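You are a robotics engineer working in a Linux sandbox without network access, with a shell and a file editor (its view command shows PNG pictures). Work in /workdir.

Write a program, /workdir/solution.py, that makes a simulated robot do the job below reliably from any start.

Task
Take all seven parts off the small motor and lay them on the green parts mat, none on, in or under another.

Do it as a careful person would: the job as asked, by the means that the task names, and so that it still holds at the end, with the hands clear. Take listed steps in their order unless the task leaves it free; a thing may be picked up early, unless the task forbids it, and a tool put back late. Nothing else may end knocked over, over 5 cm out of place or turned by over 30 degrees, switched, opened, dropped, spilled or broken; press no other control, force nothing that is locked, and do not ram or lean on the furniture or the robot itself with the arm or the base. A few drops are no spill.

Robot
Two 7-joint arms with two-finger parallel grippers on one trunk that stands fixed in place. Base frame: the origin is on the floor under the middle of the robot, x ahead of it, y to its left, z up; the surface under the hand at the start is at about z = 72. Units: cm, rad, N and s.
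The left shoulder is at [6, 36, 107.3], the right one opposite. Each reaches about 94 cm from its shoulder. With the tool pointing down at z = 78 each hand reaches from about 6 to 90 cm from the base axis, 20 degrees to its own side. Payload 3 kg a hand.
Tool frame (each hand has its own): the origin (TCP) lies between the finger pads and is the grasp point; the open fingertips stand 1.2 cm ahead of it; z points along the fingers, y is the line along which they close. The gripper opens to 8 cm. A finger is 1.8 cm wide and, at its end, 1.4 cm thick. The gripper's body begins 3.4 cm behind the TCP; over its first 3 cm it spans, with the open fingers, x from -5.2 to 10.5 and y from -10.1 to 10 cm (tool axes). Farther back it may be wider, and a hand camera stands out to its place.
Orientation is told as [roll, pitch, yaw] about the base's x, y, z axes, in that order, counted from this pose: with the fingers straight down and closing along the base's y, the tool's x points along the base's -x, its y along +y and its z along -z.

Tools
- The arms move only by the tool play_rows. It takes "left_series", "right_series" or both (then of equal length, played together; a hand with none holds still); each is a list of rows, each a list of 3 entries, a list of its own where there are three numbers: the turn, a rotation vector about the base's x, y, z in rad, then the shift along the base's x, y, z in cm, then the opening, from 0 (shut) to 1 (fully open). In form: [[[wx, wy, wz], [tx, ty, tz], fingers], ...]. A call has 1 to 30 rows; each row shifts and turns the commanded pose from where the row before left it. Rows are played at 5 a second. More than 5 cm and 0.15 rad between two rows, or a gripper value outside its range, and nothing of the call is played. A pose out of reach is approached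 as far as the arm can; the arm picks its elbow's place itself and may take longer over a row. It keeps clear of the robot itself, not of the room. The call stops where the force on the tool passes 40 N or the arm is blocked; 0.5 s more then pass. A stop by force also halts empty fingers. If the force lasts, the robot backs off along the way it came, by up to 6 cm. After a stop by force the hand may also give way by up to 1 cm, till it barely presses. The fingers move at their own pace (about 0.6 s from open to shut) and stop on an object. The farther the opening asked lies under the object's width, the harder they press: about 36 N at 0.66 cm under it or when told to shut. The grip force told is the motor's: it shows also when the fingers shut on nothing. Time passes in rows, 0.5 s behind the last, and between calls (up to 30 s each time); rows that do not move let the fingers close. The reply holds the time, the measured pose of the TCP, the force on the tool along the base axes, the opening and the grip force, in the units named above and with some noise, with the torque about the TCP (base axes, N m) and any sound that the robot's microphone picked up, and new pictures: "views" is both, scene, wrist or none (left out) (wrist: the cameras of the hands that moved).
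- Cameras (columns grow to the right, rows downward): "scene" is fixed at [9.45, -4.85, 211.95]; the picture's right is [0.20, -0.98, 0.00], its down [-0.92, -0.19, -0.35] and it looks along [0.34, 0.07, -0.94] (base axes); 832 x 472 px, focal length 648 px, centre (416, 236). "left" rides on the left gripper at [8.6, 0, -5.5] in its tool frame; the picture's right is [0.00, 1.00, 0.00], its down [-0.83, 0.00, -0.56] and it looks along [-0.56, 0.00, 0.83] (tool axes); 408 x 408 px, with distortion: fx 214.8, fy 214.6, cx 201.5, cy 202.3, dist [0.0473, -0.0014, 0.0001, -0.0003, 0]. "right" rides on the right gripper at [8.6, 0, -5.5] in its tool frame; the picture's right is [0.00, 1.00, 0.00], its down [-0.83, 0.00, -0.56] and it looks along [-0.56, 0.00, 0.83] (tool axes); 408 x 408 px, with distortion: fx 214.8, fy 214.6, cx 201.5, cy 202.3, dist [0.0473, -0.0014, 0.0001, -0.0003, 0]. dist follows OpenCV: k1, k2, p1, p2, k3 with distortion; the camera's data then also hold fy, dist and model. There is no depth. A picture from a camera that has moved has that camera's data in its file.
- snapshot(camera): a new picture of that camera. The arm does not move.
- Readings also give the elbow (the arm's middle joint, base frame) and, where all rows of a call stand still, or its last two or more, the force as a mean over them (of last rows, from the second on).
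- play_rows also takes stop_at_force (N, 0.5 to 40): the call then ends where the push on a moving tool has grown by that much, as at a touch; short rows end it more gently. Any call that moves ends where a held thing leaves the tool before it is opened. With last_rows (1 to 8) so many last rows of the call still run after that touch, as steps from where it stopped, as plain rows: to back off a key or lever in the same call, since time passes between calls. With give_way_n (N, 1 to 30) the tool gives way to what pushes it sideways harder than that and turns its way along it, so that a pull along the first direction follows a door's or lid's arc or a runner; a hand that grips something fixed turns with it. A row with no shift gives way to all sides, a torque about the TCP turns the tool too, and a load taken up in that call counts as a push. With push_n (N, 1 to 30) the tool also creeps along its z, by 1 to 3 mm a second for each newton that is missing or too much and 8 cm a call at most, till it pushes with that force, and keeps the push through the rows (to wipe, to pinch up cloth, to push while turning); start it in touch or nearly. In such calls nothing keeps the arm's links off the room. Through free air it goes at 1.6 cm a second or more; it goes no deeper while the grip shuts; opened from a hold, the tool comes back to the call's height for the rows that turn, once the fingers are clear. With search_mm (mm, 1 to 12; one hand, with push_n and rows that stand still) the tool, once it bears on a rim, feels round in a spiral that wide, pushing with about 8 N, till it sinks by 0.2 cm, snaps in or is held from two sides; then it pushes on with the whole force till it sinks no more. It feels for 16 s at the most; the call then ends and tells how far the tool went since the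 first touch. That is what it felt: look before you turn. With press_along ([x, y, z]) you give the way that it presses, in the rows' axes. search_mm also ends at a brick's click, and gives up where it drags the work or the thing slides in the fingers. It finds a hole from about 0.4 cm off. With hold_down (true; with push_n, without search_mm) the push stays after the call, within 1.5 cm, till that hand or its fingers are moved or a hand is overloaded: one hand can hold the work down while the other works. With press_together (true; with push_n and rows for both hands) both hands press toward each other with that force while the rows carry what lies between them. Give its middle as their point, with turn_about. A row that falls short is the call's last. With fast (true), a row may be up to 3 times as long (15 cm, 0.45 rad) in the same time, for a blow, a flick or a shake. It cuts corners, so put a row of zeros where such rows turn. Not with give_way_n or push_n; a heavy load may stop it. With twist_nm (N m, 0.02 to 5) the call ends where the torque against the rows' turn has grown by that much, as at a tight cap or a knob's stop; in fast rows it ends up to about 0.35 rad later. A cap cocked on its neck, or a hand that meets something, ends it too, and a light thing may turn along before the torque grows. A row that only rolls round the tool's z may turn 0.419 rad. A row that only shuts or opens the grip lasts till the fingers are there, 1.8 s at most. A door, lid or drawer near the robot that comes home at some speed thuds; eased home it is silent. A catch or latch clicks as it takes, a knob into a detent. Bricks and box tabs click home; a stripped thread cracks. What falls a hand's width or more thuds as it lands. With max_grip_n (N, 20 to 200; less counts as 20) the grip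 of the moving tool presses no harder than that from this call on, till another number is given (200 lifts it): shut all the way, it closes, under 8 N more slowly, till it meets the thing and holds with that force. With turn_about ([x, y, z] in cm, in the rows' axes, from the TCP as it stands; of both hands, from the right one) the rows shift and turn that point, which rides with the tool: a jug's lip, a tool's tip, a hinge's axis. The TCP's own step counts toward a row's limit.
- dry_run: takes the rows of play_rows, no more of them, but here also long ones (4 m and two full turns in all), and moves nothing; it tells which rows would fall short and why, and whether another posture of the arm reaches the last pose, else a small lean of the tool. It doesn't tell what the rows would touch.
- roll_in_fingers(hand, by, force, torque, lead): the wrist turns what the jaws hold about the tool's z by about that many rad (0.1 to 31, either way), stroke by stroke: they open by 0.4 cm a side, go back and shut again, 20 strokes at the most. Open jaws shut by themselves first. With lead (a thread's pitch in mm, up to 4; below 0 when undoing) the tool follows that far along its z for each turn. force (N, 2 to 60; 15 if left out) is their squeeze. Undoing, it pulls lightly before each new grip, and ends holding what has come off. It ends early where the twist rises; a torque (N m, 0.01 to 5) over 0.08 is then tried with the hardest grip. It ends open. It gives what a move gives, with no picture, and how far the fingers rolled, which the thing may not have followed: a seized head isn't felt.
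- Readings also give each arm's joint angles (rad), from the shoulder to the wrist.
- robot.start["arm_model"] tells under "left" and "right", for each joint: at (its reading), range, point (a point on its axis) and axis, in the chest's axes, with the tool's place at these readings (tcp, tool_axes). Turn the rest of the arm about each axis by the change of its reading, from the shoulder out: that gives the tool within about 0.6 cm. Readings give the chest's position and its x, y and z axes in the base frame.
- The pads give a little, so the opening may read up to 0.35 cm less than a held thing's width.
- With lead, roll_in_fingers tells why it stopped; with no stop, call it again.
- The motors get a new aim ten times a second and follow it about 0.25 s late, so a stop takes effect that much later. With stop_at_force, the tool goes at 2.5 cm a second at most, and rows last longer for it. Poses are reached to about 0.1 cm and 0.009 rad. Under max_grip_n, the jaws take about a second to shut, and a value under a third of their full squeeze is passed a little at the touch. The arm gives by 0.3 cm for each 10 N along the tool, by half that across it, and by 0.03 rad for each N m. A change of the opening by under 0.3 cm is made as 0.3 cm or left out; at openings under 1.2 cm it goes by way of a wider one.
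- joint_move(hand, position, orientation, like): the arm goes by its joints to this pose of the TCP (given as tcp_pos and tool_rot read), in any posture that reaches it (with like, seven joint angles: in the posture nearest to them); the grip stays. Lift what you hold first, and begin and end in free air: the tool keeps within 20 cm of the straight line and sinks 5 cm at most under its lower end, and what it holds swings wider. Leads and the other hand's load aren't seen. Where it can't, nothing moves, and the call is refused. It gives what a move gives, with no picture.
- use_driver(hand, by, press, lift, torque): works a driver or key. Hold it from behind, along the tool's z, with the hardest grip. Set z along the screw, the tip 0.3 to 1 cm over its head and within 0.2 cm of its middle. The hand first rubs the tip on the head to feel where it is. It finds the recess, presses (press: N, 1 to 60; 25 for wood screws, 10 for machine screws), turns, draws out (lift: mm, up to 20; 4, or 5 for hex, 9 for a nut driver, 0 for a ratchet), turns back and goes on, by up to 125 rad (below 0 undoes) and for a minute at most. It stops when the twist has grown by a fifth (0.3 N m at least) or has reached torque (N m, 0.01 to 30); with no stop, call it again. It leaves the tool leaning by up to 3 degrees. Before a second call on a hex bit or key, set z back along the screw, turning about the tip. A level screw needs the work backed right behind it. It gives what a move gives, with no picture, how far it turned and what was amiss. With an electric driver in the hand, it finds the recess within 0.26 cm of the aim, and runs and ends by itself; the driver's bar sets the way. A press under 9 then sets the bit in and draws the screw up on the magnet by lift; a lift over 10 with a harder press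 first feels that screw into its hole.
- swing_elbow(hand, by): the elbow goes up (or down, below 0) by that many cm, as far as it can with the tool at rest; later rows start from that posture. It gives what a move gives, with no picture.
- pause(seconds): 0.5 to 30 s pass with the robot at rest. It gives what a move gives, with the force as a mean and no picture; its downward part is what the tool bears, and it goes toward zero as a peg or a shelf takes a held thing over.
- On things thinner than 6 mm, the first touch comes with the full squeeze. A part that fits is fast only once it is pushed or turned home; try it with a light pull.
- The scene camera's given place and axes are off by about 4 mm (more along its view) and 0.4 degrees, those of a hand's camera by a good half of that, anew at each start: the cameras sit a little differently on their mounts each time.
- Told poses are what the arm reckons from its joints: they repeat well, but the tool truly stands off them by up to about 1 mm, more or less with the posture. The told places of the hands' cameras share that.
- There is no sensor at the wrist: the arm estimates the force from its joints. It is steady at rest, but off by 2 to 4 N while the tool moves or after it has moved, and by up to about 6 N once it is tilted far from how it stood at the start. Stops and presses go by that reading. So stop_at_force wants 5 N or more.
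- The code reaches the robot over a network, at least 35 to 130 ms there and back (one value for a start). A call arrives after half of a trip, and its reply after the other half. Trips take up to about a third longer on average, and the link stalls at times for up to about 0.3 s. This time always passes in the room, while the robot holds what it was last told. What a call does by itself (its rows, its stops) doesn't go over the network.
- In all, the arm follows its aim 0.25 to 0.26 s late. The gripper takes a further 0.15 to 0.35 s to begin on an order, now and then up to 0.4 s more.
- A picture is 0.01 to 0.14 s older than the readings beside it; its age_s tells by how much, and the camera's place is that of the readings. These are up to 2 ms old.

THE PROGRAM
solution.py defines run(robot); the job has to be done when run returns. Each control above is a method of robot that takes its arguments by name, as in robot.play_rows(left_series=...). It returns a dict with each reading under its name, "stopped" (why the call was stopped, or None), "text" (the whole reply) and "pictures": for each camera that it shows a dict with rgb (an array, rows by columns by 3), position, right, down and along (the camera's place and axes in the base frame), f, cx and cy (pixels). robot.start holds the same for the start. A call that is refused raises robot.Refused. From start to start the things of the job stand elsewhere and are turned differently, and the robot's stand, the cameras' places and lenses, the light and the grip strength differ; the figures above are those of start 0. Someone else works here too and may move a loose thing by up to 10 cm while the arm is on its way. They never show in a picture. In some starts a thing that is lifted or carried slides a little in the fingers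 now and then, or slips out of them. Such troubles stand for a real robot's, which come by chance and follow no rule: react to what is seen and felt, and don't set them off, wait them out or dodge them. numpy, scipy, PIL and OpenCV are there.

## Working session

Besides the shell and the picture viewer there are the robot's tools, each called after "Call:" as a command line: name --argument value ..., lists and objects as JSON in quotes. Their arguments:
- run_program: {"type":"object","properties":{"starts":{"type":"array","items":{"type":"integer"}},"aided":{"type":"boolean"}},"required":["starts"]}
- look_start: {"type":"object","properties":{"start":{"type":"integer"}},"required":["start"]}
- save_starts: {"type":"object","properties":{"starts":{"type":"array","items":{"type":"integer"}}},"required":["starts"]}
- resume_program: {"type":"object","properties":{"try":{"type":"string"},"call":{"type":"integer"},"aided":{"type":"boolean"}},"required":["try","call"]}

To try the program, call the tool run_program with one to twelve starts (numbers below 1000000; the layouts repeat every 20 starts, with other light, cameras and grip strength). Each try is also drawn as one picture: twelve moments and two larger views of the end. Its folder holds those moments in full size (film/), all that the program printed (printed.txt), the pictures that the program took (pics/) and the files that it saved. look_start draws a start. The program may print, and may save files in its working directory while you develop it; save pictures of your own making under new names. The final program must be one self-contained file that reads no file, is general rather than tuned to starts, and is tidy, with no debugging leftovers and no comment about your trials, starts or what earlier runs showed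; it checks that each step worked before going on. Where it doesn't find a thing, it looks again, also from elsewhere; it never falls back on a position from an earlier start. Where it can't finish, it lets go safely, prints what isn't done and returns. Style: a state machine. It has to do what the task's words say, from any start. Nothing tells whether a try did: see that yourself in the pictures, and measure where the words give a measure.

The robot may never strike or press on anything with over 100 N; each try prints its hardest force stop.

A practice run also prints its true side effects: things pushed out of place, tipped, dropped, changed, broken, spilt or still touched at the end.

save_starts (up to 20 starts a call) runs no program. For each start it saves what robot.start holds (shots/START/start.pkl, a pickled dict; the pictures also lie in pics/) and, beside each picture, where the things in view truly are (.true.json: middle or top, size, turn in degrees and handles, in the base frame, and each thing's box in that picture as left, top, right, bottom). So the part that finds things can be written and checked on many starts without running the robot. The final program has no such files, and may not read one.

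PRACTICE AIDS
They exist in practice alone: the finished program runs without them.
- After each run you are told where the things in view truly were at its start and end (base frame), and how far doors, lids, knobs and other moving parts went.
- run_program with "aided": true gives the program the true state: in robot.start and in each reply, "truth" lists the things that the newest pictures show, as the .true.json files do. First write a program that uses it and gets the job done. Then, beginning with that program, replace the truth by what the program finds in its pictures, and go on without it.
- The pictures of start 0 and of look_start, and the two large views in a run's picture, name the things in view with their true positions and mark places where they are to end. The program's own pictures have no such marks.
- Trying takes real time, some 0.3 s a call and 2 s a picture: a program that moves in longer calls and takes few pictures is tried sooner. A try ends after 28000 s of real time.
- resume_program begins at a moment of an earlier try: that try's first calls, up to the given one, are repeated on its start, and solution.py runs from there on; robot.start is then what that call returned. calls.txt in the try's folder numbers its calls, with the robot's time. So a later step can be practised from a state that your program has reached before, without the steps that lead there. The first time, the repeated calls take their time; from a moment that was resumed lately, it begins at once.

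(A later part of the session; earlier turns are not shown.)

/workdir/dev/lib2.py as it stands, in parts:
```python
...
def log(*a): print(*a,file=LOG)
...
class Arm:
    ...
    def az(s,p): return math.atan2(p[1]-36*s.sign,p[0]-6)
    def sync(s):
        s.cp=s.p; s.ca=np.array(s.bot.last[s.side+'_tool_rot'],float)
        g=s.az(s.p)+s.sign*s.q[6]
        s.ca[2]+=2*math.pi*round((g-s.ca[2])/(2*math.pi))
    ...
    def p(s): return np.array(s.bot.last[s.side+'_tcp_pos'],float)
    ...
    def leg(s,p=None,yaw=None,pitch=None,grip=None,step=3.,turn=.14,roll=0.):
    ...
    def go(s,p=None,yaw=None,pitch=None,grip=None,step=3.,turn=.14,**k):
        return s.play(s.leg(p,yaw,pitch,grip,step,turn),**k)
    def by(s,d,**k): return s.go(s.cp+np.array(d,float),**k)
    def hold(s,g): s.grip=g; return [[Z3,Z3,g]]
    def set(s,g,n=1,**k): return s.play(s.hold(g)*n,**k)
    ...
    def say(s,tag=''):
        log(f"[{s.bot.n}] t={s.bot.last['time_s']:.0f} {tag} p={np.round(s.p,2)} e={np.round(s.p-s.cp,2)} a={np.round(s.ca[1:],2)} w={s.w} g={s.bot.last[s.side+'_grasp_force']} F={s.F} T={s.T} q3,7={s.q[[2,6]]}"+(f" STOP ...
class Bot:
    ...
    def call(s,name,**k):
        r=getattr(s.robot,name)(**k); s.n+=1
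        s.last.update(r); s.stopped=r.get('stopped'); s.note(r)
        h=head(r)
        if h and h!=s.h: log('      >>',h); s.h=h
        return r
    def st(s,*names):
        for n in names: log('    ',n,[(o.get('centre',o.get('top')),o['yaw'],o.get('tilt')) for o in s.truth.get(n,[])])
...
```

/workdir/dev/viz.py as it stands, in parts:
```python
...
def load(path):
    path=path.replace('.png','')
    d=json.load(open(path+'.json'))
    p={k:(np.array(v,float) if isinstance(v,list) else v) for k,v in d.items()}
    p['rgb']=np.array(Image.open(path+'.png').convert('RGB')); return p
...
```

View /tmp/a.png

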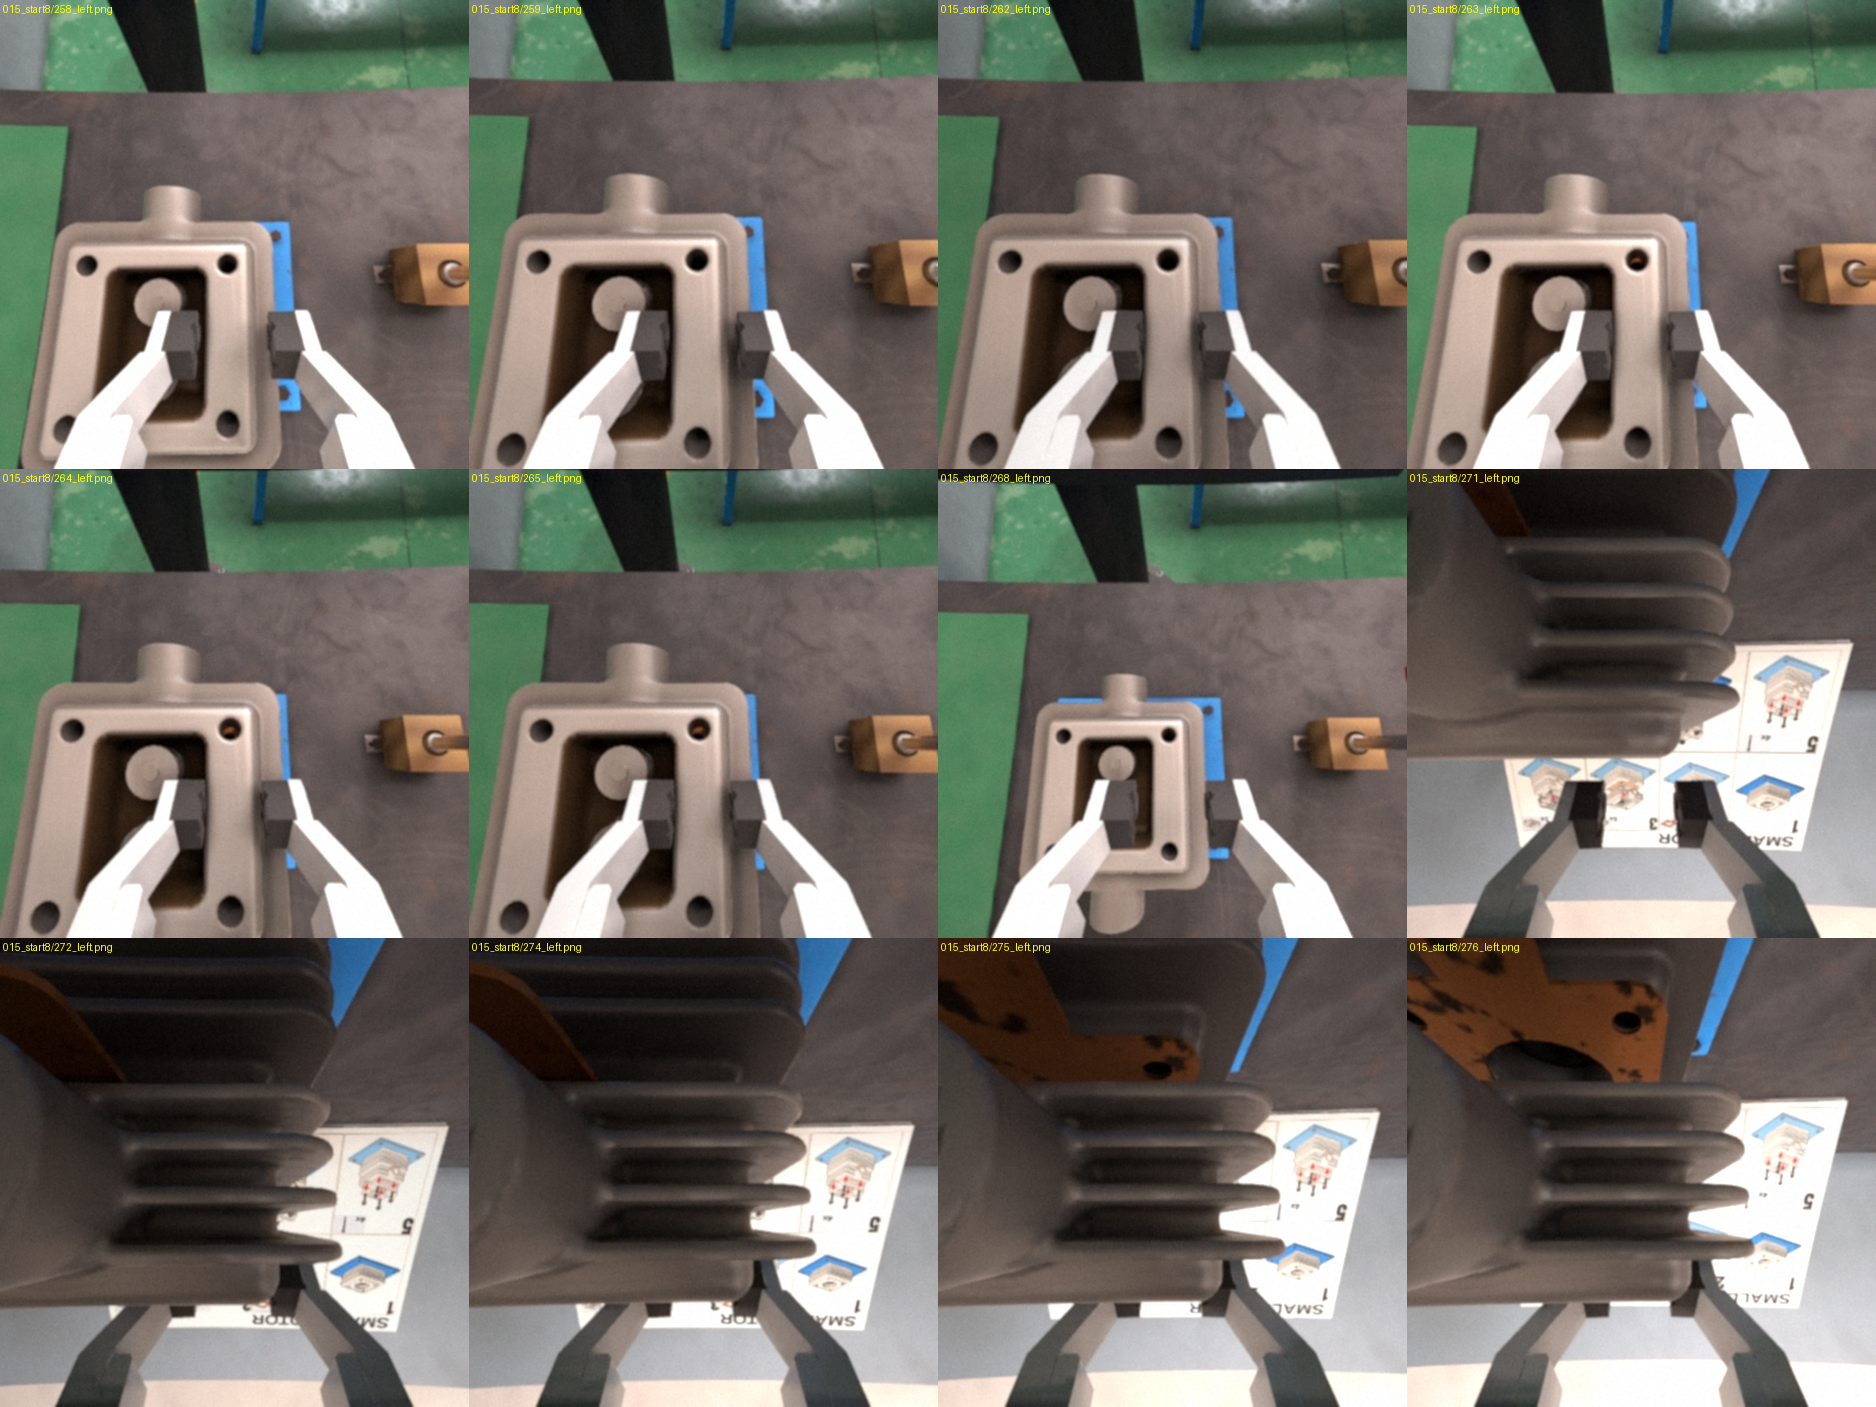

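```bash
cd /workdir; for r in 010 011 012 013 014 015; do echo -n "$r: "; sed -n '171,184p' runs/${r}_start8/calls.txt | awk '{printf "%s ", $2}'; echo; done; head -14 runs/014_start8/log.txt | cut -c1-220; python - <<'EOF'
import pickle, json
s=pickle.load(open('shots/8/start.pkl','rb'))
print(s.keys())
print(json.dumps(s['arm_model'],default=lambda o:o.tolist()))
print(s['text'])
EOF
```

```text
010: 444.9 447.8 449.0 452.1 453.3 454.9 456.0 457.6 460.5 462.1 465.8 467.3 469.2 470.9 
011: 444.9 447.8 449.2 450.7 451.9 453.1 454.0 457.0 458.7 460.7 462.1 463.3 464.8 468.0 
012: 444.9 447.8 449.2 450.8 451.9 453.1 453.9 456.8 458.2 461.6 462.5 463.7 465.0 468.0 
013: 444.9 447.8 449.2 450.7 451.9 453.1 454.0 457.0 458.7 460.7 462.1 463.3 465.0 467.9 
014: 444.9 447.8 449.2 450.7 451.9 453.1 454.0 457.0 458.7 460.7 462.1 463.3 465.0 467.9 
015: 444.9 447.8 449.2 450.7 451.9 453.1 454.0 457.0 458.7 460.7 462.2 463.4 464.9 468.1 
[1] t=448  p=[ 58.64  11.88 100.03] e=[ 0.02 -0.01 -0.01] a=[-0.   -1.57] w=2.76 g=0.1 F=[ 0.2 -0.3  1.9] T=[-0.08  0.    0.  ] q3,7=[ 0.248 -1.115]
[2] t=449  p=[54.76 12.05 89.94] e=[ 0.01  0.05 -0.06] a=[-0.   -1.57] w=1.74 g=0.0 F=[ 0.5 -0.6  1.5] T=[ 0.04 -0.01  0.03] q3,7=[ 0.246 -1.056]
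[3] t=451  p=[54.76 12.03 86.97] e=[ 0.01  0.03 -0.03] a=[-0.   -1.57] w=1.74 g=0.0 F=[ 0.8 -0.9  2. ] T=[-0.02  0.08 -0.02] q3,7=[ 0.194 -1.052]
[4] t=452  p=[54.76 12.05 86.95] e=[ 0.01  0.05 -0.05] a=[-0.   -1.57] w=0.99 g=34.2 F=[0.  0.1 2.5] T=[ 0.23 -0.03  0.14] q3,7=[ 0.194 -1.049]
[5] t=453  p=[54.76 12.06 88.37] e=[ 0.01  0.06 -0.13] a=[-0.   -1.57] w=0.99 g=33.9 F=[ 1.4  0.  -4.3] T=[-0.25  0.32 -0.12] q3,7=[ 0.201 -1.056]
[6] t=454  p=[54.74 12.01 91.43] e=[-0.01  0.01 -0.07] a=[-0.   -1.57] w=0.99 g=34.8 F=[ 1.4 -1.1 -4.1] T=[-0.01  0.33  0.01] q3,7=[ 0.211 -1.072]
[7] t=457  p=[ 43.71 -20.48  91.43] e=[-0.04  0.02 -0.07] a=[-0.   -1.57] w=0.99 g=33.7 F=[-0.2 -0.2 -4.3] T=[-0.21  0.12  0.04] q3,7=[ 0.328 -0.457]
[8] t=459  p=[ 43.76 -20.51  76.02] e=[ 0.01 -0.01  0.02] a=[-0.   -1.57] w=0.99 g=34.5 F=[ 0.4  0.3 -4.4] T=[-0.01  0.13 -0.05] q3,7=[ 0.258 -0.408]
[9] t=461  p=[ 43.68 -20.45  74.73] e=[0. 0. 0.] a=[-0.01 -1.58] w=0.99 g=34.4 F=[ 0.3  0.4 -2.7] T=[-0.03  0.18 -0.07] q3,7=[ 0.251 -0.405] STOP=stopped in row 7 (left hand): the force on the tool changed by as much as 
[10] t=462  p=[ 43.68 -20.46  74.74] e=[ 0.   -0.01  0.01] a=[-0.01 -1.58] w=1.8 g=0.1 F=[ 0.2 -0.2  2.1] T=[-0.03  0.03 -0.01] q3,7=[ 0.253 -0.405]
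[11] t=463  p=[ 43.67 -20.45  79.67] e=[-0.01  0.   -0.06] a=[-0.01 -1.58] w=1.8 g=0.0 F=[ 0.8 -1.2 -0.6] T=[ 0.03 -0.02  0.12] q3,7=[ 0.281 -0.415]
[12] t=465  p=[ 43.79 -20.49  92.98] e=[ 0.04  0.01 -0.02] a=[-0.01 -1.58] w=1.8 g=0.0 F=[0.8 0.1 0.1] T=[-0.11  0.   -0.06] q3,7=[ 0.349 -0.461]
[12] t=465 housing p=[ 43.79 -20.49  92.98] e=[ 0.04  0.01 -0.02] a=[-0.01 -1.58] w=1.8 g=0.0 F=[0.8 0.1 0.1] T=[-0.11  0.   -0.06] q3,7=[ 0.349 -0.461]
[13] t=468  p=[52.19 11.95 90.04] e=[ 0.04 -0.05  0.04] a=[0. 0.] w=4.38 g=0.1 F=[ 0.4 -0.6  1.1] T=[-0.01  0.   -0.03] q3,7=[0.026 0.476]
dict_keys(['stopped', 'text', 'time_s', 'left_tcp_pos', 'left_tool_rot', 'left_ft_force', 'left_torque', 'left_gripper_width', 'left_grasp_force', 'left_joint angles', 'left_elbow', 'right_tcp_pos', 'right_tool_rot', 'right_ft_force', 'right_torque', 'right_gripper_width', 'right_grasp_force', 'right_joint angles', 'right_elbow', 'chest position', 'chest axes', 'pictures', 'arm_model'])
{"left": {"at": [0.15132, -0.16214, 0.10856, 2.30558, 0.02042, 0.99746, 0.24923], "range": [[-2.86234, 2.86234], [-1.72788, 1.72788], [-2.86234, 2.86234], [0.10472, 3.03687], [-2.86234, 2.86234], [-0.57596, 3.12414], [-3.64774, 2.07694]], "point": [[6.0, 36.0, 0.0], [6.0, 36.0, 0.0], [0.96, 36.77, 31.19], [8.82, 34.67, 32.51], [44.4, 25.51, 18.61], [44.4, 25.51, 18.61], [52.93, 23.36, 7.91]], "axis": [[0.0, 0.0, -1.0], [0.1507, 0.9886, 0.0], [0.1596, -0.0243, -0.9869], [0.2556, 0.9666, 0.0175], [-0.8145, 0.2055, 0.5425], [0.2448, 0.9696, 0.0003], [-0.0001, -0.0003, 1.0]], "slides": [false, false, false, false, false, false, false], "tcp": [52.93, 23.36, -2.09], "tool_axes": [[-1.0, -0.0019, -0.0001], [-0.0019, 1.0, 0.0003], [0.0001, 0.0003, -1.0]]}, "right": {"at": [0.14748, 0.05131, 0.085, 1.87483, -0.00524, 1.21492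, 0.2337], "range": [[-2.86234, 2.86234], [-1.72788, 1.72788], [-2.86234, 2.86234], [0.10472, 3.03687], [-2.86234, 2.86234], [-0.57596, 3.12414], [-3.64774, 2.07694]], "point": [[6.0, -36.0, 0.0], [6.0, -36.0, 0.0], [7.61, -35.76, 31.56], [15.62, -33.86, 31.14], [53.45, -24.89, 25.51], [53.45, -24.89, 25.51], [62.01, -22.86, 14.82]], "axis": [[0.0, 0.0, 1.0], [-0.1469, 0.9892, 0.0], [0.0508, 0.0075, 0.9987], [-0.2301, 0.9731, 0.0044], [0.912, 0.2173, -0.3478], [-0.2319, 0.9727, -0.0006], [0.0007, -0.0004, -1.0]], "slides": [false, false, false, false, false, false, false], "tcp": [62.02, -22.86, 4.82], "tool_axes": [[-1.0, -0.0003, -0.0007], [-0.0003, 1.0, -0.0004], [0.0007, -0.0004, -1.0]]}}
time_s: 0.0
left_tcp_pos: [52.93, 23.36, 105.21]
left_tool_rot: [0.0, 0.0, 0.002]
left_ft_force: [0.0, 0.0, 0.0]
left_torque: [0.0, 0.0, 0.0]
left_gripper_width: 8.01
left_grasp_force: 0.0
left_joint angles: [0.152, -0.162, 0.108, 2.306, 0.021, 0.997, 0.25]
left_elbow: [8.8, 34.71, 139.83]
right_tcp_pos: [62.01, -22.89, 112.13]
right_tool_rot: [0.0, 0.0, 0.0]
right_ft_force: [0.0, 0.0, 0.0]
right_torque: [0.0, 0.0, 0.0]
right_gripper_width: 8.01
right_grasp_force: 0.0
right_joint angles: [0.147, 0.051, 0.086, 1.874, -0.005, 1.215, 0.234]
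right_elbow: [15.6, -33.91, 138.4]
chest position: [0.01, 0.01, 107.29]
chest axes: [[1.0, -0.0004, 0.0], [0.0004, 1.0, 0.0], [0.0, 0.0, 1.0]]
```

```bash
cd /workdir; grep -E "q3,7|q \[|>>|SHORT" runs/009_start2/log.txt | sed 's/ e=\[[^]]*\]//; s/ T=\[[^]]*\]//' | cut -c1-170 | head -40; python - <<'EOF'
import json,glob
for s in range(20):
    t={}
    for f in glob.glob(f'shots/{s}/pics/*.true.json'):
        d=json.load(open(f)); d=d['things'] if isinstance(d,dict) else d
        for o in d: t[o['name']]=o
    print(s,t['finned head']['centre'][:2],t['green parts mat']['top'][:2],t.get('leaflet',{}).get('centre'),t.get('leaflet',{}).get('yaw'))
EOF
```

```text
    parked q [0.2, 0.29, -0.11, 1.2, 0.09, 2.14, 0.12] elbow [22.71, -33.49, 135.22]
[5] t=12 on head p=[45.4  25.21 89.31] a=[ 0.   -3.14] w=2.6 g=0.0 F=[-0.1  0.2  0.4] q3,7=[-0.278 -2.841]
[24] t=83 stroke 9 p=[45.37 25.27 90.46] a=[0.   1.05] w=1.22 g=31.1 F=[ 0.5  0.3 -1.1] q3,7=[0.152 1.286]
    tilt q [0.86, -0.27, -0.73, 2.78, 1.3, 0.52, -2.25] elbow [8.62, 41.39, 139.39]
[31] t=91 regrip p=[45.34 25.41 89.61] a=[-0.78 -1.2 ] w=3.21 g=0.0 F=[ 0.9 -1.  -1.3] q3,7=[-0.777 -2.436]
[32] t=93 shut p=[45.33 25.42 89.61] a=[-0.78 -1.2 ] w=1.56 g=30.6 F=[ 0.9 -1.  -1.3] q3,7=[-0.775 -2.436]
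[33] t=95 free? p=[45.36 25.44 91.08] a=[-0.78 -1.2 ] w=1.56 g=30.7 F=[ 0.6 -0.5 -3.3] q3,7=[-0.759 -2.363]
[34] t=99 out p=[ 45.32  25.49 100.07] a=[-0.78 -1.2 ] w=1.56 g=31.1 F=[ 0.8 -0.6 -4.9] q3,7=[-0.576 -1.864]
[38] t=108 tilted p=[ 48.51 -20.4   84.12] a=[ 0.78 -3.97] w=1.56 g=31.2 F=[ 0.7 -0.7 -2.7] q3,7=[-0.061 -3.217]
    tilt q [1.04, 0.75, -0.06, 1.99, 0.25, -0.39, -3.22] elbow [20.4, 12.4, 124.69]
[40] t=112 down p=[ 48.58 -20.51  73.82] a=[ 0.79 -3.96] w=1.56 g=30.9 F=[-0.1 -1.4 -1.2] q3,7=[-0.059 -3.145] STOP=stopped in row 10 (left hand): the force on the tool c
[47] t=124 on head p=[51.82 25.26 89.39] a=[ 0.   -3.14] w=2.45 g=0.0 F=[0.7 1.3 0. ] q3,7=[-0.696 -3.007]
[66] t=194 stroke 9 p=[51.8  25.26 90.5 ] a=[0.   1.05] w=1.2 g=30.7 F=[ 1.  -0.6 -2.3] q3,7=[-1.285  1.033]
    tilt q [2.08, -0.12, -2.05, 2.46, 0.96, 0.87, -2.29] elbow [15.98, 39.1, 138.2]
[73] t=203 regrip p=[51.79 25.45 89.66] a=[-0.78 -1.57] w=3.19 g=0.0 F=[ 1.  -0.2 -2. ] q3,7=[-2.087 -2.299]
[74] t=205 shut p=[51.79 25.46 89.66] a=[-0.78 -1.57] w=1.56 g=31.3 F=[ 1.1 -0.3 -1.9] q3,7=[-2.087 -2.299]
[75] t=207 free? p=[51.79 25.44 91.2 ] a=[-0.78 -1.57] w=1.56 g=31.2 F=[ 1.9  0.  -3.4] q3,7=[-2.079 -2.297]
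[76] t=211 out p=[ 51.81  25.43 100.2 ] a=[-0.78 -1.57] w=1.56 g=31.4 F=[ 1.3 -1.  -4. ] q3,7=[-2.093 -2.257]
[80] t=220 tilted p=[ 51.05 -18.22  84.07] a=[ 0.78 -3.92] w=1.56 g=30.7 F=[-0.1 -0.6 -1.9] q3,7=[-1.805 -1.843]
    tilt q [2.86, -1.57, -1.8, 1.91, -2.38, 0.92, -1.84] elbow [38.6, 37.2, 105.4]
      >> the left forearm leant on something, up to 42 N | stops so far: 1
      >> stops so far: 1
SHORT [-0.49  0.1   4.84]
[82] t=224 down p=[ 50.41 -18.1   78.34] a=[ 0.78 -3.76] w=1.56 g=30.7 F=[ 0.4 -1.5 -2.7] q3,7=[-1.836 -1.847]
[89] t=236 on head p=[45.42 18.85 89.35] a=[ 0.   -3.14] w=2.45 g=0.0 F=[0.4 0.3 1. ] q3,7=[-1.527 -1.85 ]
[108] t=306 stroke 9 p=[45.46 18.88 90.59] a=[0.   1.05] w=1.22 g=31.1 F=[ 0.  -0.7 -1.8] q3,7=[-1.424  1.789]
    tilt q [1.62, -0.95, -1.7, 2.7, -2.19, 0.27, 0.99] elbow [15.61, 61.8, 124.81]
[115] t=315 regrip p=[45.29 18.97 89.62] a=[-0.78 -0.8 ] w=3.21 g=0.0 F=[ 0.8 -0.4 -0.9] q3,7=[-1.815  1.016]
[116] t=316 shut p=[45.29 18.97 89.6 ] a=[-0.78 -0.8 ] w=1.58 g=31.3 F=[ 1.   0.2 -0.4] q3,7=[-1.817  1.016]
[117] t=318 free? p=[45.27 19.01 91.16] a=[-0.78 -0.8 ] w=1.58 g=31.3 F=[-0.5 -0.4 -3.7] q3,7=[-1.766  0.998]
[118] t=323 out p=[ 45.28  19.01 100.18] a=[-0.78 -0.8 ] w=1.58 g=30.9 F=[ 1.7 -0.8 -2.7] q3,7=[-1.382  0.752]
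[122] t=331 tilted p=[ 53.23 -15.82  84.03] a=[ 0.78 -3.87] w=1.58 g=31.3 F=[-0.5  0.4 -2.2] q3,7=[-1.901 -1.84 ]
    tilt q [2.86, -1.39, -1.9, 1.9, -2.31, 0.8, -1.84] elbow [38.49, 37.3, 110.41]
      >> the left forearm leant on something, up to 47 N | stops so far: 2
      >> the left forearm leant on something, up to 44 N | hardest press of base, trunk or arm so far: 44 N | stops so far: 3
[124] t=334 down p=[ 53.07 -15.97  76.97] a=[ 0.78 -3.87] w=1.58 g=30.7 F=[ 1.4 -1.  -2.4] q3,7=[-1.922 -1.874] STOP=stopped in row 4 (left hand): the arm was blocked (fo
      >> the left forearm leant on something, up to 19 N | hardest press of base, trunk or arm so far: 44 N | stops so far: 3
      >> the left forearm leant on something, up to 9 N | hardest press of base, trunk or arm so far: 44 N | stops so far: 3
      >> hardest press of base, trunk or arm so far: 44 N | stops so far: 3
[131] t=345 on head p=[51.92 18.8  89.33] a=[ 0.   -3.14] w=2.47 g=0.1 F=[0.5 0.7 0.1] q3,7=[-1.595 -1.957]
0 [58.6, 17.0] [56.6, -15.5] [83.5, 28.7, 85.3] -85.0
1 [63.6, 17.0] [61.6, -15.5] None None
2 [48.6, 22.0] [46.6, -10.5] [76.7, 14.0, 85.3] -95.0
3 [53.6, 22.0] [51.6, -10.5] None None
4 [48.6, 17.0] [46.6, -15.5] [72.7, 23.1, 85.3] -84.0
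5 [48.6, 22.0] [46.6, -10.5] [73.9, 25.1, 85.3] -86.0
6 [48.6, 22.0] [46.6, -10.5] [72.4, 30.6, 85.3] -103.0
7 [53.6, 17.0] [51.6, -15.5] None None
8 [58.6, 12.0] [56.6, -20.5] [85.4, 18.2, 85.3] -89.0
9 [43.6, 17.0] [41.6, -15.5] [73.2, 19.4, 85.3] -92.0
10 [48.6, 7.0] [46.6, -25.5] [74.5, 12.5, 85.3] -79.0
11 [53.6, 22.0] [51.6, -10.5] [82.8, 13.0, 85.3] -94.0
12 [58.6, 17.0] [56.6, -15.5] None None
13 [58.6, 17.0] [56.6, -15.5] [79.3, 26.4, 85.3] -93.0
14 [48.6, 12.0] [46.6, -20.5] [74.9, 0.2, 85.3] -77.0
15 [58.6, 22.0] [56.6, -10.5] [89.1, 14.6, 85.3] -92.0
16 [53.6, 22.0] [51.6, -10.5] [79.3, 28.4, 85.3] -77.0
17 [58.6, 22.0] [56.6, -10.5] None None
18 [48.6, 22.0] [46.6, -10.5] [71.9, 17.1, 85.3] -76.0
19 [58.6, 12.0] [56.6, -20.5] [87.9, 3.0, 85.3] -84.0
```

```bash
cd /workdir/dev; cat > e15.py <<'EOF'
_play=Arm.play
def play(s,rows,**k):
    r=_play(s,rows,**k)
    if s.bot.verbose or s.bot.stopped: s.say('')
    return r
Arm.play=play
Bot.verbose=True
PI=math.pi
STROKE=math.radians(240)
def qs(b,A,tag): log('   ',tag,'q',np.round(A.q,2).tolist(),'elbow',b.last[A.side+'_elbow'])
def posture(b):
    L=b.L
    if abs(L.q[2])>.35:
        qs(b,L,'before')
        b.call('swing_elbow',hand='left',by=15); qs(b,L,'swung')
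        if abs(L.q[2])>.35:
            q=L.q.copy(); az=L.az(L.p); q[0]=-az; q[2]=0; q[4]=0; q[6]=L.ca[2]-az
            try: b.call('joint_move',hand='left',position=list(L.cp),orientation=b.last['left_tool_rot'],like=list(q))
            except b.robot.Refused as e: log('refused',e)
            qs(b,L,'moved')
        L.sync()
def unscrew(b,B):
    L=b.L
    top=L.az(B)-.785+STROKE/2
    a=math.pi/3*round((top-STROKE)/(math.pi/3))
    L.go([B[0],B[1],97],pitch=0,grip=.32)
    L.go(yaw=a); posture(b)
    L.go([B[0],B[1],91],yaw=a)
    L.go([B[0],B[1],89.3],step=.5,stop_at_force=8); L.say('on head')
    b.verbose=False
    for k in range(14):
        L.play(L.hold(0.)+L.leg(yaw=a+STROKE)+L.leg(L.cp+[0,0,.45])+L.hold(0.),max_grip_n=50)
        if L.p[2]-L.cp[2]>-.12 and not b.stopped: break
        L.play(L.leg([B[0],B[1],89.3+.083*(k+1)])+L.hold(.32)+L.leg(yaw=a))
    b.verbose=True
    L.say(f'stroke {k}')
    L.play(L.leg([B[0],B[1],90.15])+L.hold(.36)+L.leg(yaw=-PI)+L.leg([B[0],B[1],89.35],step=.4),views='wrist')
    b.st('black head bolt')
def survey(b,mat,*names):
    L=b.L; P=mat+[0,6]; 
    L.go([L.cp[0],L.cp[1],max(L.cp[2],L.cp[2]+4)]); L.go([P[0]-3,P[1],101],pitch=.3,views='both'); b.st(*names)
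def lost(b): return b.stopped and 'left the tool' in b.stopped or b.L.w<.3
def pair(b,C,z):
    L=b.L
    y0=L.az(C)-.785
    L.go([C[0],C[1],z+10],pitch=0,grip=1); L.go(yaw=y0+PI/2,views='wrist'); L.go(yaw=y0-PI/2,views='wrist')
def run(robot):
    b=Bot(robot); L=b.L; Rr=b.Rt
    M=np.array(b.truth['finned head'][0]['centre'][:2]); mat=np.array(b.truth['green parts mat'][0]['top'][:2])
    Rr.go([58,Rr.cp[1],124]); Rr.go([58,max(-36,mat[1]-18),126],0,0); qs(b,Rr,'parked')
    L.go([M[0],M[1],108],views='both'); L.go([mat[0]-3,mat[1]+6,104],yaw=0,pitch=.3,views='wrist')
    L.go([M[0],M[1],104],pitch=0)
    pair(b,M,88)
    for k,d in enumerate([(-3.2,-3.2),(3.2,-3.2),(-3.2,3.2),(3.2,3.2)]):
        log('=== bolt',k)
        B=M+d
        unscrew(b,B)
        L.set(0)
        L.by([0,0,1.5],step=.4,stop_at_force=8)
        L.by([0,0,9.5],step=2,views='wrist'); b.st('black head bolt')
        if not lost(b):
            C=mat+[1+2.85*k,-12+2.85*k]; psi=L.az(C); u=np.array([math.cos(psi),math.sin(psi)]); P=C-4.2*u
            posture(b)
            L.play(L.leg([B[0],M[1]-14,99],step=4)+L.leg([*(P+2.8*u),82],psi-PI,.785,step=4),views='wrist'); b.st('black head bolt'); qs(b,L,'tilt')
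            if not lost(b):
                L.go([*(P+2.8*u),79.4],step=1)
                rows=[]
                for th in np.linspace(.785,.12,8)[1:]:
                    rows+=L.leg([*(P+(2.8+6.3-8.9*math.cos(th))*u),73.2+8.9*math.sin(th)])
                L.play(rows,views='wrist'); b.st('black head bolt')
                if not lost(b): L.go([*P,73.5],step=.25,stop_at_force=8,views='wrist'); b.st('black head bolt')
        L.set(.35)
        survey(b,mat,'black head bolt')
        L.go([M[0],M[1],100],pitch=0)
    log('=== housing')
    N='short cam housing'
    pair(b,M,87.8); C=np.array(b.truth[N][0]['centre'][:2]); b.st(N); posture(b)
    L.go(yaw=-PI/2); L.go([C[0]-3.85,C[1],90],grip=.26)
    L.go([C[0]-3.85,C[1],86.9],step=.6,stop_at_force=7)
    L.set(0); L.by([0,0,3],step=1)
    P=mat+[-9.5-3.85,-3]
    if not lost(b):
        L.play(L.leg([C[0]-3.85,M[1]-15,89.9],step=4)+L.leg([P[0],mat[1]+8,78],step=4)+L.leg([P[0],P[1],76.5]))
        if not lost(b): L.go([P[0],P[1],74],step=.3,stop_at_force=8)
    L.set(.26); survey(b,mat,N)
    L.go([M[0],M[1],100],pitch=0)
    log('=== head')
    N='finned head'
    pair(b,M,84.6); C=np.array(b.truth[N][0]['centre'][:2]); b.st(N,'short cam housing'); posture(b)
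    if b.truth['short cam housing'][0]['centre'][2]>80: return
    G=C+[.05,3.45]
    L.go(yaw=-PI); L.go([*G,87.5],pitch=.6,grip=.35,views='wrist'); qs(b,L,'head')
    L.go([*G,84.5],step=.2,stop_at_force=6)
    L.set(0,views='wrist'); L.by([0,0,2.5],step=1)
    P=mat+[7,11+3.3]
    if not lost(b):
        z=L.cp[2]
        L.play(L.leg([P[0],P[1]+3,z],step=4)+L.leg([P[0],P[1],79.5],step=3))
        if not lost(b): L.go([P[0],P[1],76.8],step=.3,stop_at_force=10)
    L.set(.35); survey(b,mat,N)
    L.go([M[0],M[1],100],pitch=0)
    log('=== gasket')
    N='copper head gasket'
    pair(b,M,80.2); C=np.array(b.truth[N][0]['centre'][:2])+[1.4,0]; b.st(N,'finned head'); posture(b)
    if b.truth['finned head'][0]['centre'][2]>80: return
    G=C+[-6.4,0]
    L.go(yaw=0); L.go([*G,82.5],grip=.48)
    L.go([*G,80.8],step=.3,stop_at_force=6)
    L.set(0,max_grip_n=20); L.by([0,0,2],step=1)
    P=mat+[-7.5-6.4,11.5]
    if not lost(b):
        z=L.cp[2]
        L.play(L.leg([P[0],P[1]+3,z],step=4)+L.leg([P[0],P[1],75.5],step=3))
        if not lost(b): L.go([P[0],P[1],73.3],step=.3,stop_at_force=6)
    L.set(.48); survey(b,mat,N,'finned head','short cam housing','black head bolt')
    L.go([M[0],M[1],105],pitch=0)
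EOF
cat lib2.py e15.py > ../solution.py
```

```text
(no output)
```

Call:
run_program --starts '[2,8,9]' --aided true

```text
start 2: the program ran to its end; ended at 457 s after 165 calls; force stops 2, the hardest at 40 N; side effects: none; picture: runs/016_start2/film.png
truly, at the start (base frame, cm): green parts mat top [46.6, -10.5, 72.4], turned -90.0 degrees; copper head gasket middle [47.2, 22.0, 80.1], turned -90.0 degrees; finned head middle [48.6, 22.0, 82.4], turned -90.0 degrees; short cam housing middle [48.6, 22.0, 86.2], turned -90.0 degrees; black head bolt middle [45.4, 25.2, 84.0], turned -90.0 degrees; black head bolt middle [45.4, 18.8, 84.0], turned -90.0 degrees; black head bolt middle [51.8, 25.2, 84.0], turned -90.0 degrees; black head bolt middle [51.8, 18.8, 84.0], turned -90.0 degrees; tee socket wrench middle [45.6, 43.0, 78.0], turned 0.0 degrees; leaflet middle [76.7, 14.0, 85.3], turned -95.0 degrees
truly, at the end (base frame, cm): green parts mat top [46.6, -10.5, 72.4], turned -90.0 degrees; copper head gasket middle [47.2, 22.0, 80.1], turned -90.0 degrees; finned head middle [48.6, 22.0, 82.4], turned -90.0 degrees; short cam housing middle [48.6, 21.9, 86.2], turned -90.0 degrees; black head bolt middle [45.4, 25.2, 84.1], turned 144.0 degrees; black head bolt middle [47.6, -22.9, 73.0], turned 39.0 degrees; black head bolt middle [56.4, -14.3, 73.0], turned 50.0 degrees; black head bolt middle [50.6, -20.0, 73.0], turned 43.0 degrees; tee socket wrench middle [45.6, 43.0, 78.0], turned 0.0 degrees; leaflet middle [76.7, 14.0, 85.3], turned -95.0 degrees

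start 8: the program ran to its end; ended at 767 s after 265 calls; force stops 1, the hardest at 40 N; side effects: none; picture: runs/016_start8/film.png
truly, at the start (base frame, cm): green parts mat top [56.6, -20.5, 72.4], turned -90.0 degrees; copper head gasket middle [57.2, 12.0, 80.1], turned -90.0 degrees; finned head middle [58.6, 12.0, 82.4], turned -90.0 degrees; short cam housing middle [58.6, 12.0, 86.2], turned -90.0 degrees; black head bolt middle [55.4, 15.2, 84.0], turned -90.0 degrees; black head bolt middle [55.4, 8.8, 84.0], turned -90.0 degrees; black head bolt middle [61.8, 15.2, 84.0], turned -90.0 degrees; black head bolt middle [61.8, 8.8, 84.0], turned -90.0 degrees; tee socket wrench middle [55.6, 33.0, 78.0], turned 0.0 degrees; leaflet middle [85.4, 18.2, 85.3], turned -89.0 degrees
truly, at the end (base frame, cm): green parts mat top [56.6, -20.5, 72.4], turned -90.0 degrees; copper head gasket middle [47.7, -9.1, 72.5], turned -90.0 degrees; finned head middle [67.5, 3.3, 78.0], turned -119.0 degrees; short cam housing middle [47.0, -23.5, 74.0], turned -90.0 degrees; black head bolt middle [63.3, -27.1, 73.0], turned 46.0 degrees; black head bolt middle [57.7, -32.8, 73.0], turned 41.0 degrees; black head bolt middle [66.1, -24.0, 73.0], turned 50.0 degrees; black head bolt middle [60.4, -29.8, 73.0], turned 35.0 degrees; tee socket wrench middle [55.6, 33.0, 78.0], turned 0.0 degrees; leaflet middle [85.4, 18.2, 85.3], turned -89.0 degrees

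start 9: the program ran to its end; ended at 478 s after 169 calls; force stops 2, the hardest at 40 N; side effects: none; picture: runs/016_start9/film.png
truly, at the start (base frame, cm): green parts mat top [41.6, -15.5, 72.4], turned -90.0 degrees; copper head gasket middle [42.2, 17.0, 80.1], turned -90.0 degrees; finned head middle [43.6, 17.0, 82.4], turned -90.0 degrees; short cam housing middle [43.6, 17.0, 86.2], turned -90.0 degrees; black head bolt middle [40.4, 20.2, 84.0], turned -90.0 degrees; black head bolt middle [40.4, 13.8, 84.0], turned -90.0 degrees; black head bolt middle [46.8, 20.2, 84.0], turned -90.0 degrees; black head bolt middle [46.8, 13.8, 84.0], turned -90.0 degrees; tee socket wrench middle [40.6, 38.0, 78.0], turned 0.0 degrees; leaflet middle [73.2, 19.4, 85.3], turned -92.0 degrees
truly, at the end (base frame, cm): green parts mat top [41.6, -15.5, 72.4], turned -90.0 degrees; finned head middle [43.6, 17.0, 82.4], turned -90.0 degrees; short cam housing middle [43.7, 17.0, 86.2], turned -90.0 degrees; black head bolt middle [48.4, -21.9, 73.0], turned 40.0 degrees; black head bolt middle [42.8, -27.8, 73.0], turned 34.0 degrees; black head bolt middle [46.8, 20.2, 84.1], turned 151.0 degrees; black head bolt middle [45.5, -24.9, 73.0], turned -147.0 degrees; tee socket wrench middle [40.6, 38.0, 78.0], turned 0.0 degrees; leaflet middle [73.2, 19.4, 85.3], turned -92.0 degrees
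```

```bash
cd /workdir; cat > dev/lg.sh <<'EOF'
#!/bin/bash
sed 's/ e=\[[^]]*\]//; s/ T=\[[^]]*\]//; s/stopped in row/row/; s/ (left hand)//' $1 | cut -c1-${2:-200}
EOF
chmod +x dev/lg.sh; dev/lg.sh runs/016_start2/log.txt 230 | sed -n '/=== bolt 0/,/=== bolt 3/p' | head -120
```

```text
=== bolt 0
[9] t=17  p=[45.38 18.75 96.98] a=[ 0.   -2.67] w=2.6 g=0.0 F=[1.  1.5 0.1] q3,7=[ 0.019 -2.262]
[10] t=18  p=[45.36 18.7  96.98] a=[ 0.   -3.14] w=2.6 g=0.1 F=[ 0.3  1.  -0.4] q3,7=[-0.031 -2.728]
[11] t=19  p=[45.4  18.79 90.97] a=[ 0.   -3.14] w=2.6 g=0.0 F=[ 1.2 -0.7 -0.1] q3,7=[-0.033 -2.731]
[12] t=21  p=[45.44 18.77 89.22] a=[ 0.   -3.14] w=2.6 g=0.0 F=[ 0.4  0.2 -0.1] q3,7=[-0.031 -2.733]
[12] t=21 on head p=[45.44 18.77 89.22] a=[ 0.   -3.14] w=2.6 g=0.0 F=[ 0.4  0.2 -0.1] q3,7=[-0.031 -2.733]
[31] t=92 stroke 9 p=[45.39 18.78 90.44] a=[0.   1.05] w=1.22 g=31.2 F=[ 1.2  0.5 -1.6] q3,7=[0.236 1.449]
[32] t=96  p=[45.4  18.74 89.25] a=[ 0.   -3.14] w=2.93 g=0.1 F=[1.1 1.3 1.2] q3,7=[ 0.124 -2.735]
     black head bolt [([45.4, 25.2, 84.0], -90.0, 0), ([45.4, 18.8, 84.8], 150.0, 0), ([51.8, 25.2, 84.0], -90.0, 0), ([51.8, 18.8, 84.0], -90.0, 0)]
[33] t=97  p=[45.4  18.75 89.25] a=[ 0.   -3.14] w=1.6 g=31.3 F=[1.8 1.5 0.9] q3,7=[ 0.124 -2.733]
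[34] t=99  p=[45.39 18.77 90.78] a=[ 0.   -3.14] w=1.6 g=30.6 F=[ 0.2  0.9 -2.4] q3,7=[ 0.124 -2.74 ]
[35] t=100  p=[ 45.38  18.81 100.25] a=[ 0.   -3.14] w=1.6 g=31.1 F=[ 1.2  0.1 -2.6] q3,7=[ 0.038 -2.742]
     black head bolt [([45.4, 25.2, 84.0], -90.0, 0), ([45.4, 18.8, 95.8], 151.0, 0), ([51.8, 25.2, 84.0], -90.0, 0), ([51.8, 18.8, 84.0], -90.0, 0)]
[36] t=104  p=[ 46.63 -21.38  81.88] a=[ 0.78 -4.09] w=1.6 g=30.8 F=[ 0.6  0.2 -1.3] q3,7=[-0.717 -2.004]
     black head bolt [([45.4, 25.2, 84.0], -90.0, 0), ([48.5, -24.1, 78.8], 87.0, 45), ([51.8, 25.2, 84.0], -90.0, 0), ([51.8, 18.8, 84.0], -90.0, 0)]
    tilt q [1.43, 0.97, -0.72, 1.86, -0.78, -0.56, -2.0] elbow [15.7, 7.52, 120.0]
[37] t=105  p=[ 46.78 -21.35  79.32] a=[ 0.78 -4.09] w=1.6 g=31.0 F=[ 0.7 -0.2 -1.6] q3,7=[-0.668 -2.093]
[38] t=107  p=[ 45.28 -19.36  74.25] a=[ 0.78 -4.09] w=1.58 g=31.1 F=[ 0.8 -1.5 -1.8] q3,7=[-0.101 -3.   ]
     black head bolt [([45.4, 25.2, 84.0], -90.0, 0), ([47.8, -23.0, 73.4], 47.0, 83), ([51.8, 25.2, 84.0], -90.0, 0), ([51.8, 18.8, 84.0], -90.0, 0)]
[39] t=108  p=[ 45.18 -19.27  73.83] a=[ 0.78 -4.09] w=1.6 g=30.9 F=[ 0.2 -1.7  0.2] q3,7=[-0.033 -3.096]
     black head bolt [([45.4, 25.2, 84.0], -90.0, 0), ([47.7, -22.9, 73.2], 42.0, 85), ([51.8, 25.2, 84.0], -90.0, 0), ([51.8, 18.8, 84.0], -90.0, 0)]
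[40] t=110  p=[ 45.2  -19.23  73.82] a=[ 0.78 -4.09] w=2.77 g=0.1 F=[ 0.1 -0.3  2.9] q3,7=[-0.033 -3.094]
[41] t=110  p=[ 45.19 -19.17  77.63] a=[ 0.78 -4.09] w=2.79 g=0.1 F=[ 0.6 -0.8 -2.3] q3,7=[-0.009 -3.131]
[42] t=113  p=[ 43.54  -4.52 101.1 ] a=[ 0.3  -4.09] w=2.79 g=0.1 F=[ 0.6 -0.3 -2. ] q3,7=[ 0.389 -3.349]
     black head bolt [([45.4, 25.2, 84.0], -90.0, 0), ([47.6, -22.9, 73.0], 39.0, 87), ([51.8, 25.2, 84.0], -90.0, 0), ([51.8, 18.8, 84.0], -90.0, 0)]
[43] t=116  p=[ 48.55  21.89 100.12] a=[ 0.   -4.09] w=2.79 g=0.0 F=[ 0.7 -0.5 -0.8] q3,7=[-0.574 -3.648]
=== bolt 1
[44] t=117  p=[51.83 18.7  97.19] a=[ 0.   -4.09] w=2.49 g=0.0 F=[1.3 1.  0.6] q3,7=[-1.185 -3.651]
[45] t=118  p=[51.88 18.67 97.19] a=[ 0.   -3.14] w=2.49 g=0.2 F=[0.2 0.  0. ] q3,7=[-1.056 -2.716]
    before q [1.42, -0.06, -1.06, 2.39, -0.08, 0.79, -2.72] elbow [13.41, 35.12, 139.08]
    swung q [1.42, -0.07, -1.06, 2.39, -0.08, 0.79, -2.72] elbow [13.41, 35.12, 139.08]
    moved q [0.49, -0.03, -0.13, 2.39, -0.0, 0.78, -2.78] elbow [12.8, 33.6, 139.2]
[48] t=123  p=[51.78 18.82 91.  ] a=[ 0.   -3.14] w=2.49 g=0.0 F=[0.6 0.8 0.8] q3,7=[-0.126 -2.793]
[49] t=124  p=[51.77 18.86 89.23] a=[ 0.   -3.14] w=2.49 g=0.0 F=[ 0.7  1.3 -0.3] q3,7=[-0.12 -2.8 ]
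[49] t=124 on head p=[51.77 18.86 89.23] a=[ 0.   -3.14] w=2.49 g=0.0 F=[ 0.7  1.3 -0.3] q3,7=[-0.12 -2.8 ]
[87] t=278 stroke 9 p=[51.78 18.83 90.45] a=[0.   1.05] w=1.22 g=31.0 F=[-0.7  0.7 -0.3] q3,7=[-0.466  1.347]
[89] t=287  p=[51.77 18.85 89.28] a=[ 0.   -3.14] w=2.93 g=0.1 F=[0.6 0.4 0.5] q3,7=[-0.182 -2.81 ]
     black head bolt [([45.4, 25.2, 84.0], -90.0, 0), ([47.6, -22.9, 73.0], 39.0, 87), ([51.8, 25.2, 84.0], -90.0, 0), ([51.8, 18.8, 84.8], 151.0, 0)]
[90] t=288  p=[51.76 18.84 89.27] a=[ 0.   -3.14] w=1.6 g=31.4 F=[0.2 0.2 0.3] q3,7=[-0.182 -2.808]
[91] t=290  p=[51.78 18.83 90.82] a=[ 0.   -3.14] w=1.6 g=30.9 F=[-0.1  0.1 -1.9] q3,7=[-0.182 -2.8  ]
[92] t=291  p=[ 51.82  18.85 100.34] a=[ 0.   -3.14] w=1.6 g=30.5 F=[ 1.  -0.4 -1.3] q3,7=[-0.173 -2.765]
     black head bolt [([45.4, 25.2, 84.0], -90.0, 0), ([47.6, -22.9, 73.0], 39.0, 87), ([51.8, 25.2, 84.0], -90.0, 0), ([51.8, 18.8, 95.8], 151.0, 0)]
[93] t=294  p=[ 49.57 -18.57  82.03] a=[ 0.78 -4.04] w=1.6 g=31.3 F=[ 0.8 -1.2 -2.5] q3,7=[-0.457 -2.41 ]
     black head bolt [([45.4, 25.2, 84.0], -90.0, 0), ([47.6, -22.9, 73.0], 39.0, 87), ([51.8, 25.2, 84.0], -90.0, 0), ([51.6, -21.1, 78.9], 91.0, 45)]
    tilt q [1.2, 0.85, -0.46, 1.96, -0.54, -0.48, -2.41] elbow [19.7, 10.59, 122.61]
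[94] t=295  p=[ 49.6  -18.53  79.43] a=[ 0.78 -4.04] w=1.6 g=31.0 F=[ 0.7  0.  -1.8] q3,7=[-0.466 -2.414]
[95] t=297  p=[ 48.01 -16.69  74.52] a=[ 0.78 -4.04] w=1.58 g=30.8 F=[ 0.8  0.2 -1.4] q3,7=[-0.026 -3.11 ]
     black head bolt [([45.4, 25.2, 84.0], -90.0, 0), ([47.6, -22.9, 73.0], 39.0, 87), ([51.8, 25.2, 84.0], -90.0, 0), ([50.7, -20.1, 73.5], 53.0, 81)]
[96] t=299  p=[ 48.   -16.49  74.08] a=[ 0.78 -4.04] w=1.6 g=30.5 F=[ 1.2 -0.4 -1.6] q3,7=[-0.019 -3.103]
     black head bolt [([45.4, 25.2, 84.0], -90.0, 0), ([47.6, -22.9, 73.0], 39.0, 87), ([51.8, 25.2, 84.0], -90.0, 0), ([50.7, -20.0, 73.3], 48.0, 84)]
[97] t=300  p=[ 47.99 -16.49  74.08] a=[ 0.78 -4.04] w=2.79 g=0.0 F=[ 1.  -0.6 -1.7] q3,7=[-0.019 -3.103]
[98] t=301  p=[ 47.93 -16.49  78.02] a=[ 0.78 -4.04] w=2.79 g=0.1 F=[ 0.6 -0.6 -3.3] q3,7=[-0.03  -3.087]
[99] t=303  p=[ 43.75  -4.59 101.42] a=[ 0.3  -4.04] w=2.79 g=0.1 F=[ 0.6 -0.4 -1. ] q3,7=[ 0.208 -3.26 ]
     black head bolt [([45.4, 25.2, 84.0], -90.0, 0), ([47.6, -22.9, 73.0], 39.0, 87), ([51.8, 25.2, 84.0], -90.0, 0), ([50.6, -20.0, 73.0], 43.0, 87)]
[100] t=306  p=[ 48.75  21.88 100.52] a=[ 0.   -4.04] w=2.79 g=0.0 F=[ 0.4 -0.1 -0.6] q3,7=[-0.346 -3.651]
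=== bolt 2
[101] t=307  p=[45.57 25.   97.51] a=[ 0.   -4.04] w=2.49 g=0.1 F=[ 0.8 -0.2 -0.5] q3,7=[-0.407 -3.648]
[102] t=308  p=[45.58 25.05 97.52] a=[ 0.   -3.14] w=2.49 g=0.0 F=[1.  0.5 0. ] q3,7=[-0.283 -2.791]
[103] t=309  p=[45.56 25.05 91.54] a=[ 0.   -3.14] w=2.49 g=0.1 F=[ 0.1 -0.1  0.3] q3,7=[-0.302 -2.831]
[104] t=311  p=[45.52 25.03 89.76] a=[ 0.   -3.14] w=2.49 g=0.2 F=[1.1 0.2 1.1] q3,7=[-0.305 -2.847]
[104] t=311 on head p=[45.52 25.03 89.76] a=[ 0.   -3.14] w=2.49 g=0.2 F=[1.1 0.2 1.1] q3,7=[-0.305 -2.847]
[105] t=315 stroke 0 p=[45.35 25.1  89.84] a=[0.   1.05] w=1.2 g=30.8 F=[-2.8 -0.1 -8.1] q3,7=[-0.003  1.33 ]
[106] t=319  p=[45.57 25.   89.81] a=[ 0.   -3.14] w=2.89 g=0.1 F=[ 0.2 -0.2 -0.6] q3,7=[-0.276 -2.845]
     black head bolt [([45.4, 25.2, 84.1], 149.0, 0), ([47.6, -22.9, 73.0], 39.0, 87), ([51.8, 25.2, 84.0], -90.0, 0), ([50.6, -20.0, 73.0], 43.0, 87)]
[107] t=320  p=[45.6  25.2  89.83] a=[ 0.   -3.14] w=1.2 g=30.7 F=[0.  5.  0.5] q3,7=[-0.278 -2.843]
[108] t=321  p=[45.6  25.2  89.83] a=[-0.01 -3.14] w=1.2 g=31.0 F=[-1.2  2.7  0.5] q3,7=[-0.278 -2.847] STOP=row 2: the force on the tool changed by as much as was asked; the c
[109] t=322  p=[45.53 25.06 94.1 ] a=[-0.01 -3.14] w=0.0 g=23.9 F=[ 0.9  1.  -1.3] q3,7=[-0.265 -2.813] STOP=row 3: the held thing left the tool; the commanded pose is now the 
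     black head bolt [([45.4, 25.2, 84.1], 149.0, 0), ([47.6, -22.9, 73.0], 39.0, 87), ([51.8, 25.2, 84.0], -90.0, 0), ([50.6, -20.0, 73.0], 43.0, 87)]
[110] t=324  p=[45.54 25.04 94.11] a=[-0.01 -3.14] w=2.79 g=0.1 F=[ 0.8  1.2 -1.7] q3,7=[-0.265 -2.815]
[111] t=325  p=[45.51 25.01 98.11] a=[-0.01 -3.14] w=2.79 g=0.3 F=[ 0.4  0.3 -1. ] q3,7=[-0.253 -2.798]
[112] t=327  p=[ 43.63  -4.52 100.97] a=[ 0.3  -3.14] w=2.79 g=0.1 F=[ 0.2  0.4 -0.7] q3,7=[ 0.159 -2.009]
     black head bolt [([45.4, 25.2, 84.1], 149.0, 0), ([47.6, -22.9, 73.0], 39.0, 87), ([51.8, 25.2, 84.0], -90.0, 0), ([50.6, -20.0, 73.0], 43.0, 87)]
[113] t=330  p=[ 48.65  21.96 100.  ] a=[ 0.   -3.14] w=2.79 g=0.0 F=[ 0.9 -0.9 -0.3] q3,7=[-0.176 -2.786]
=== bolt 3
```

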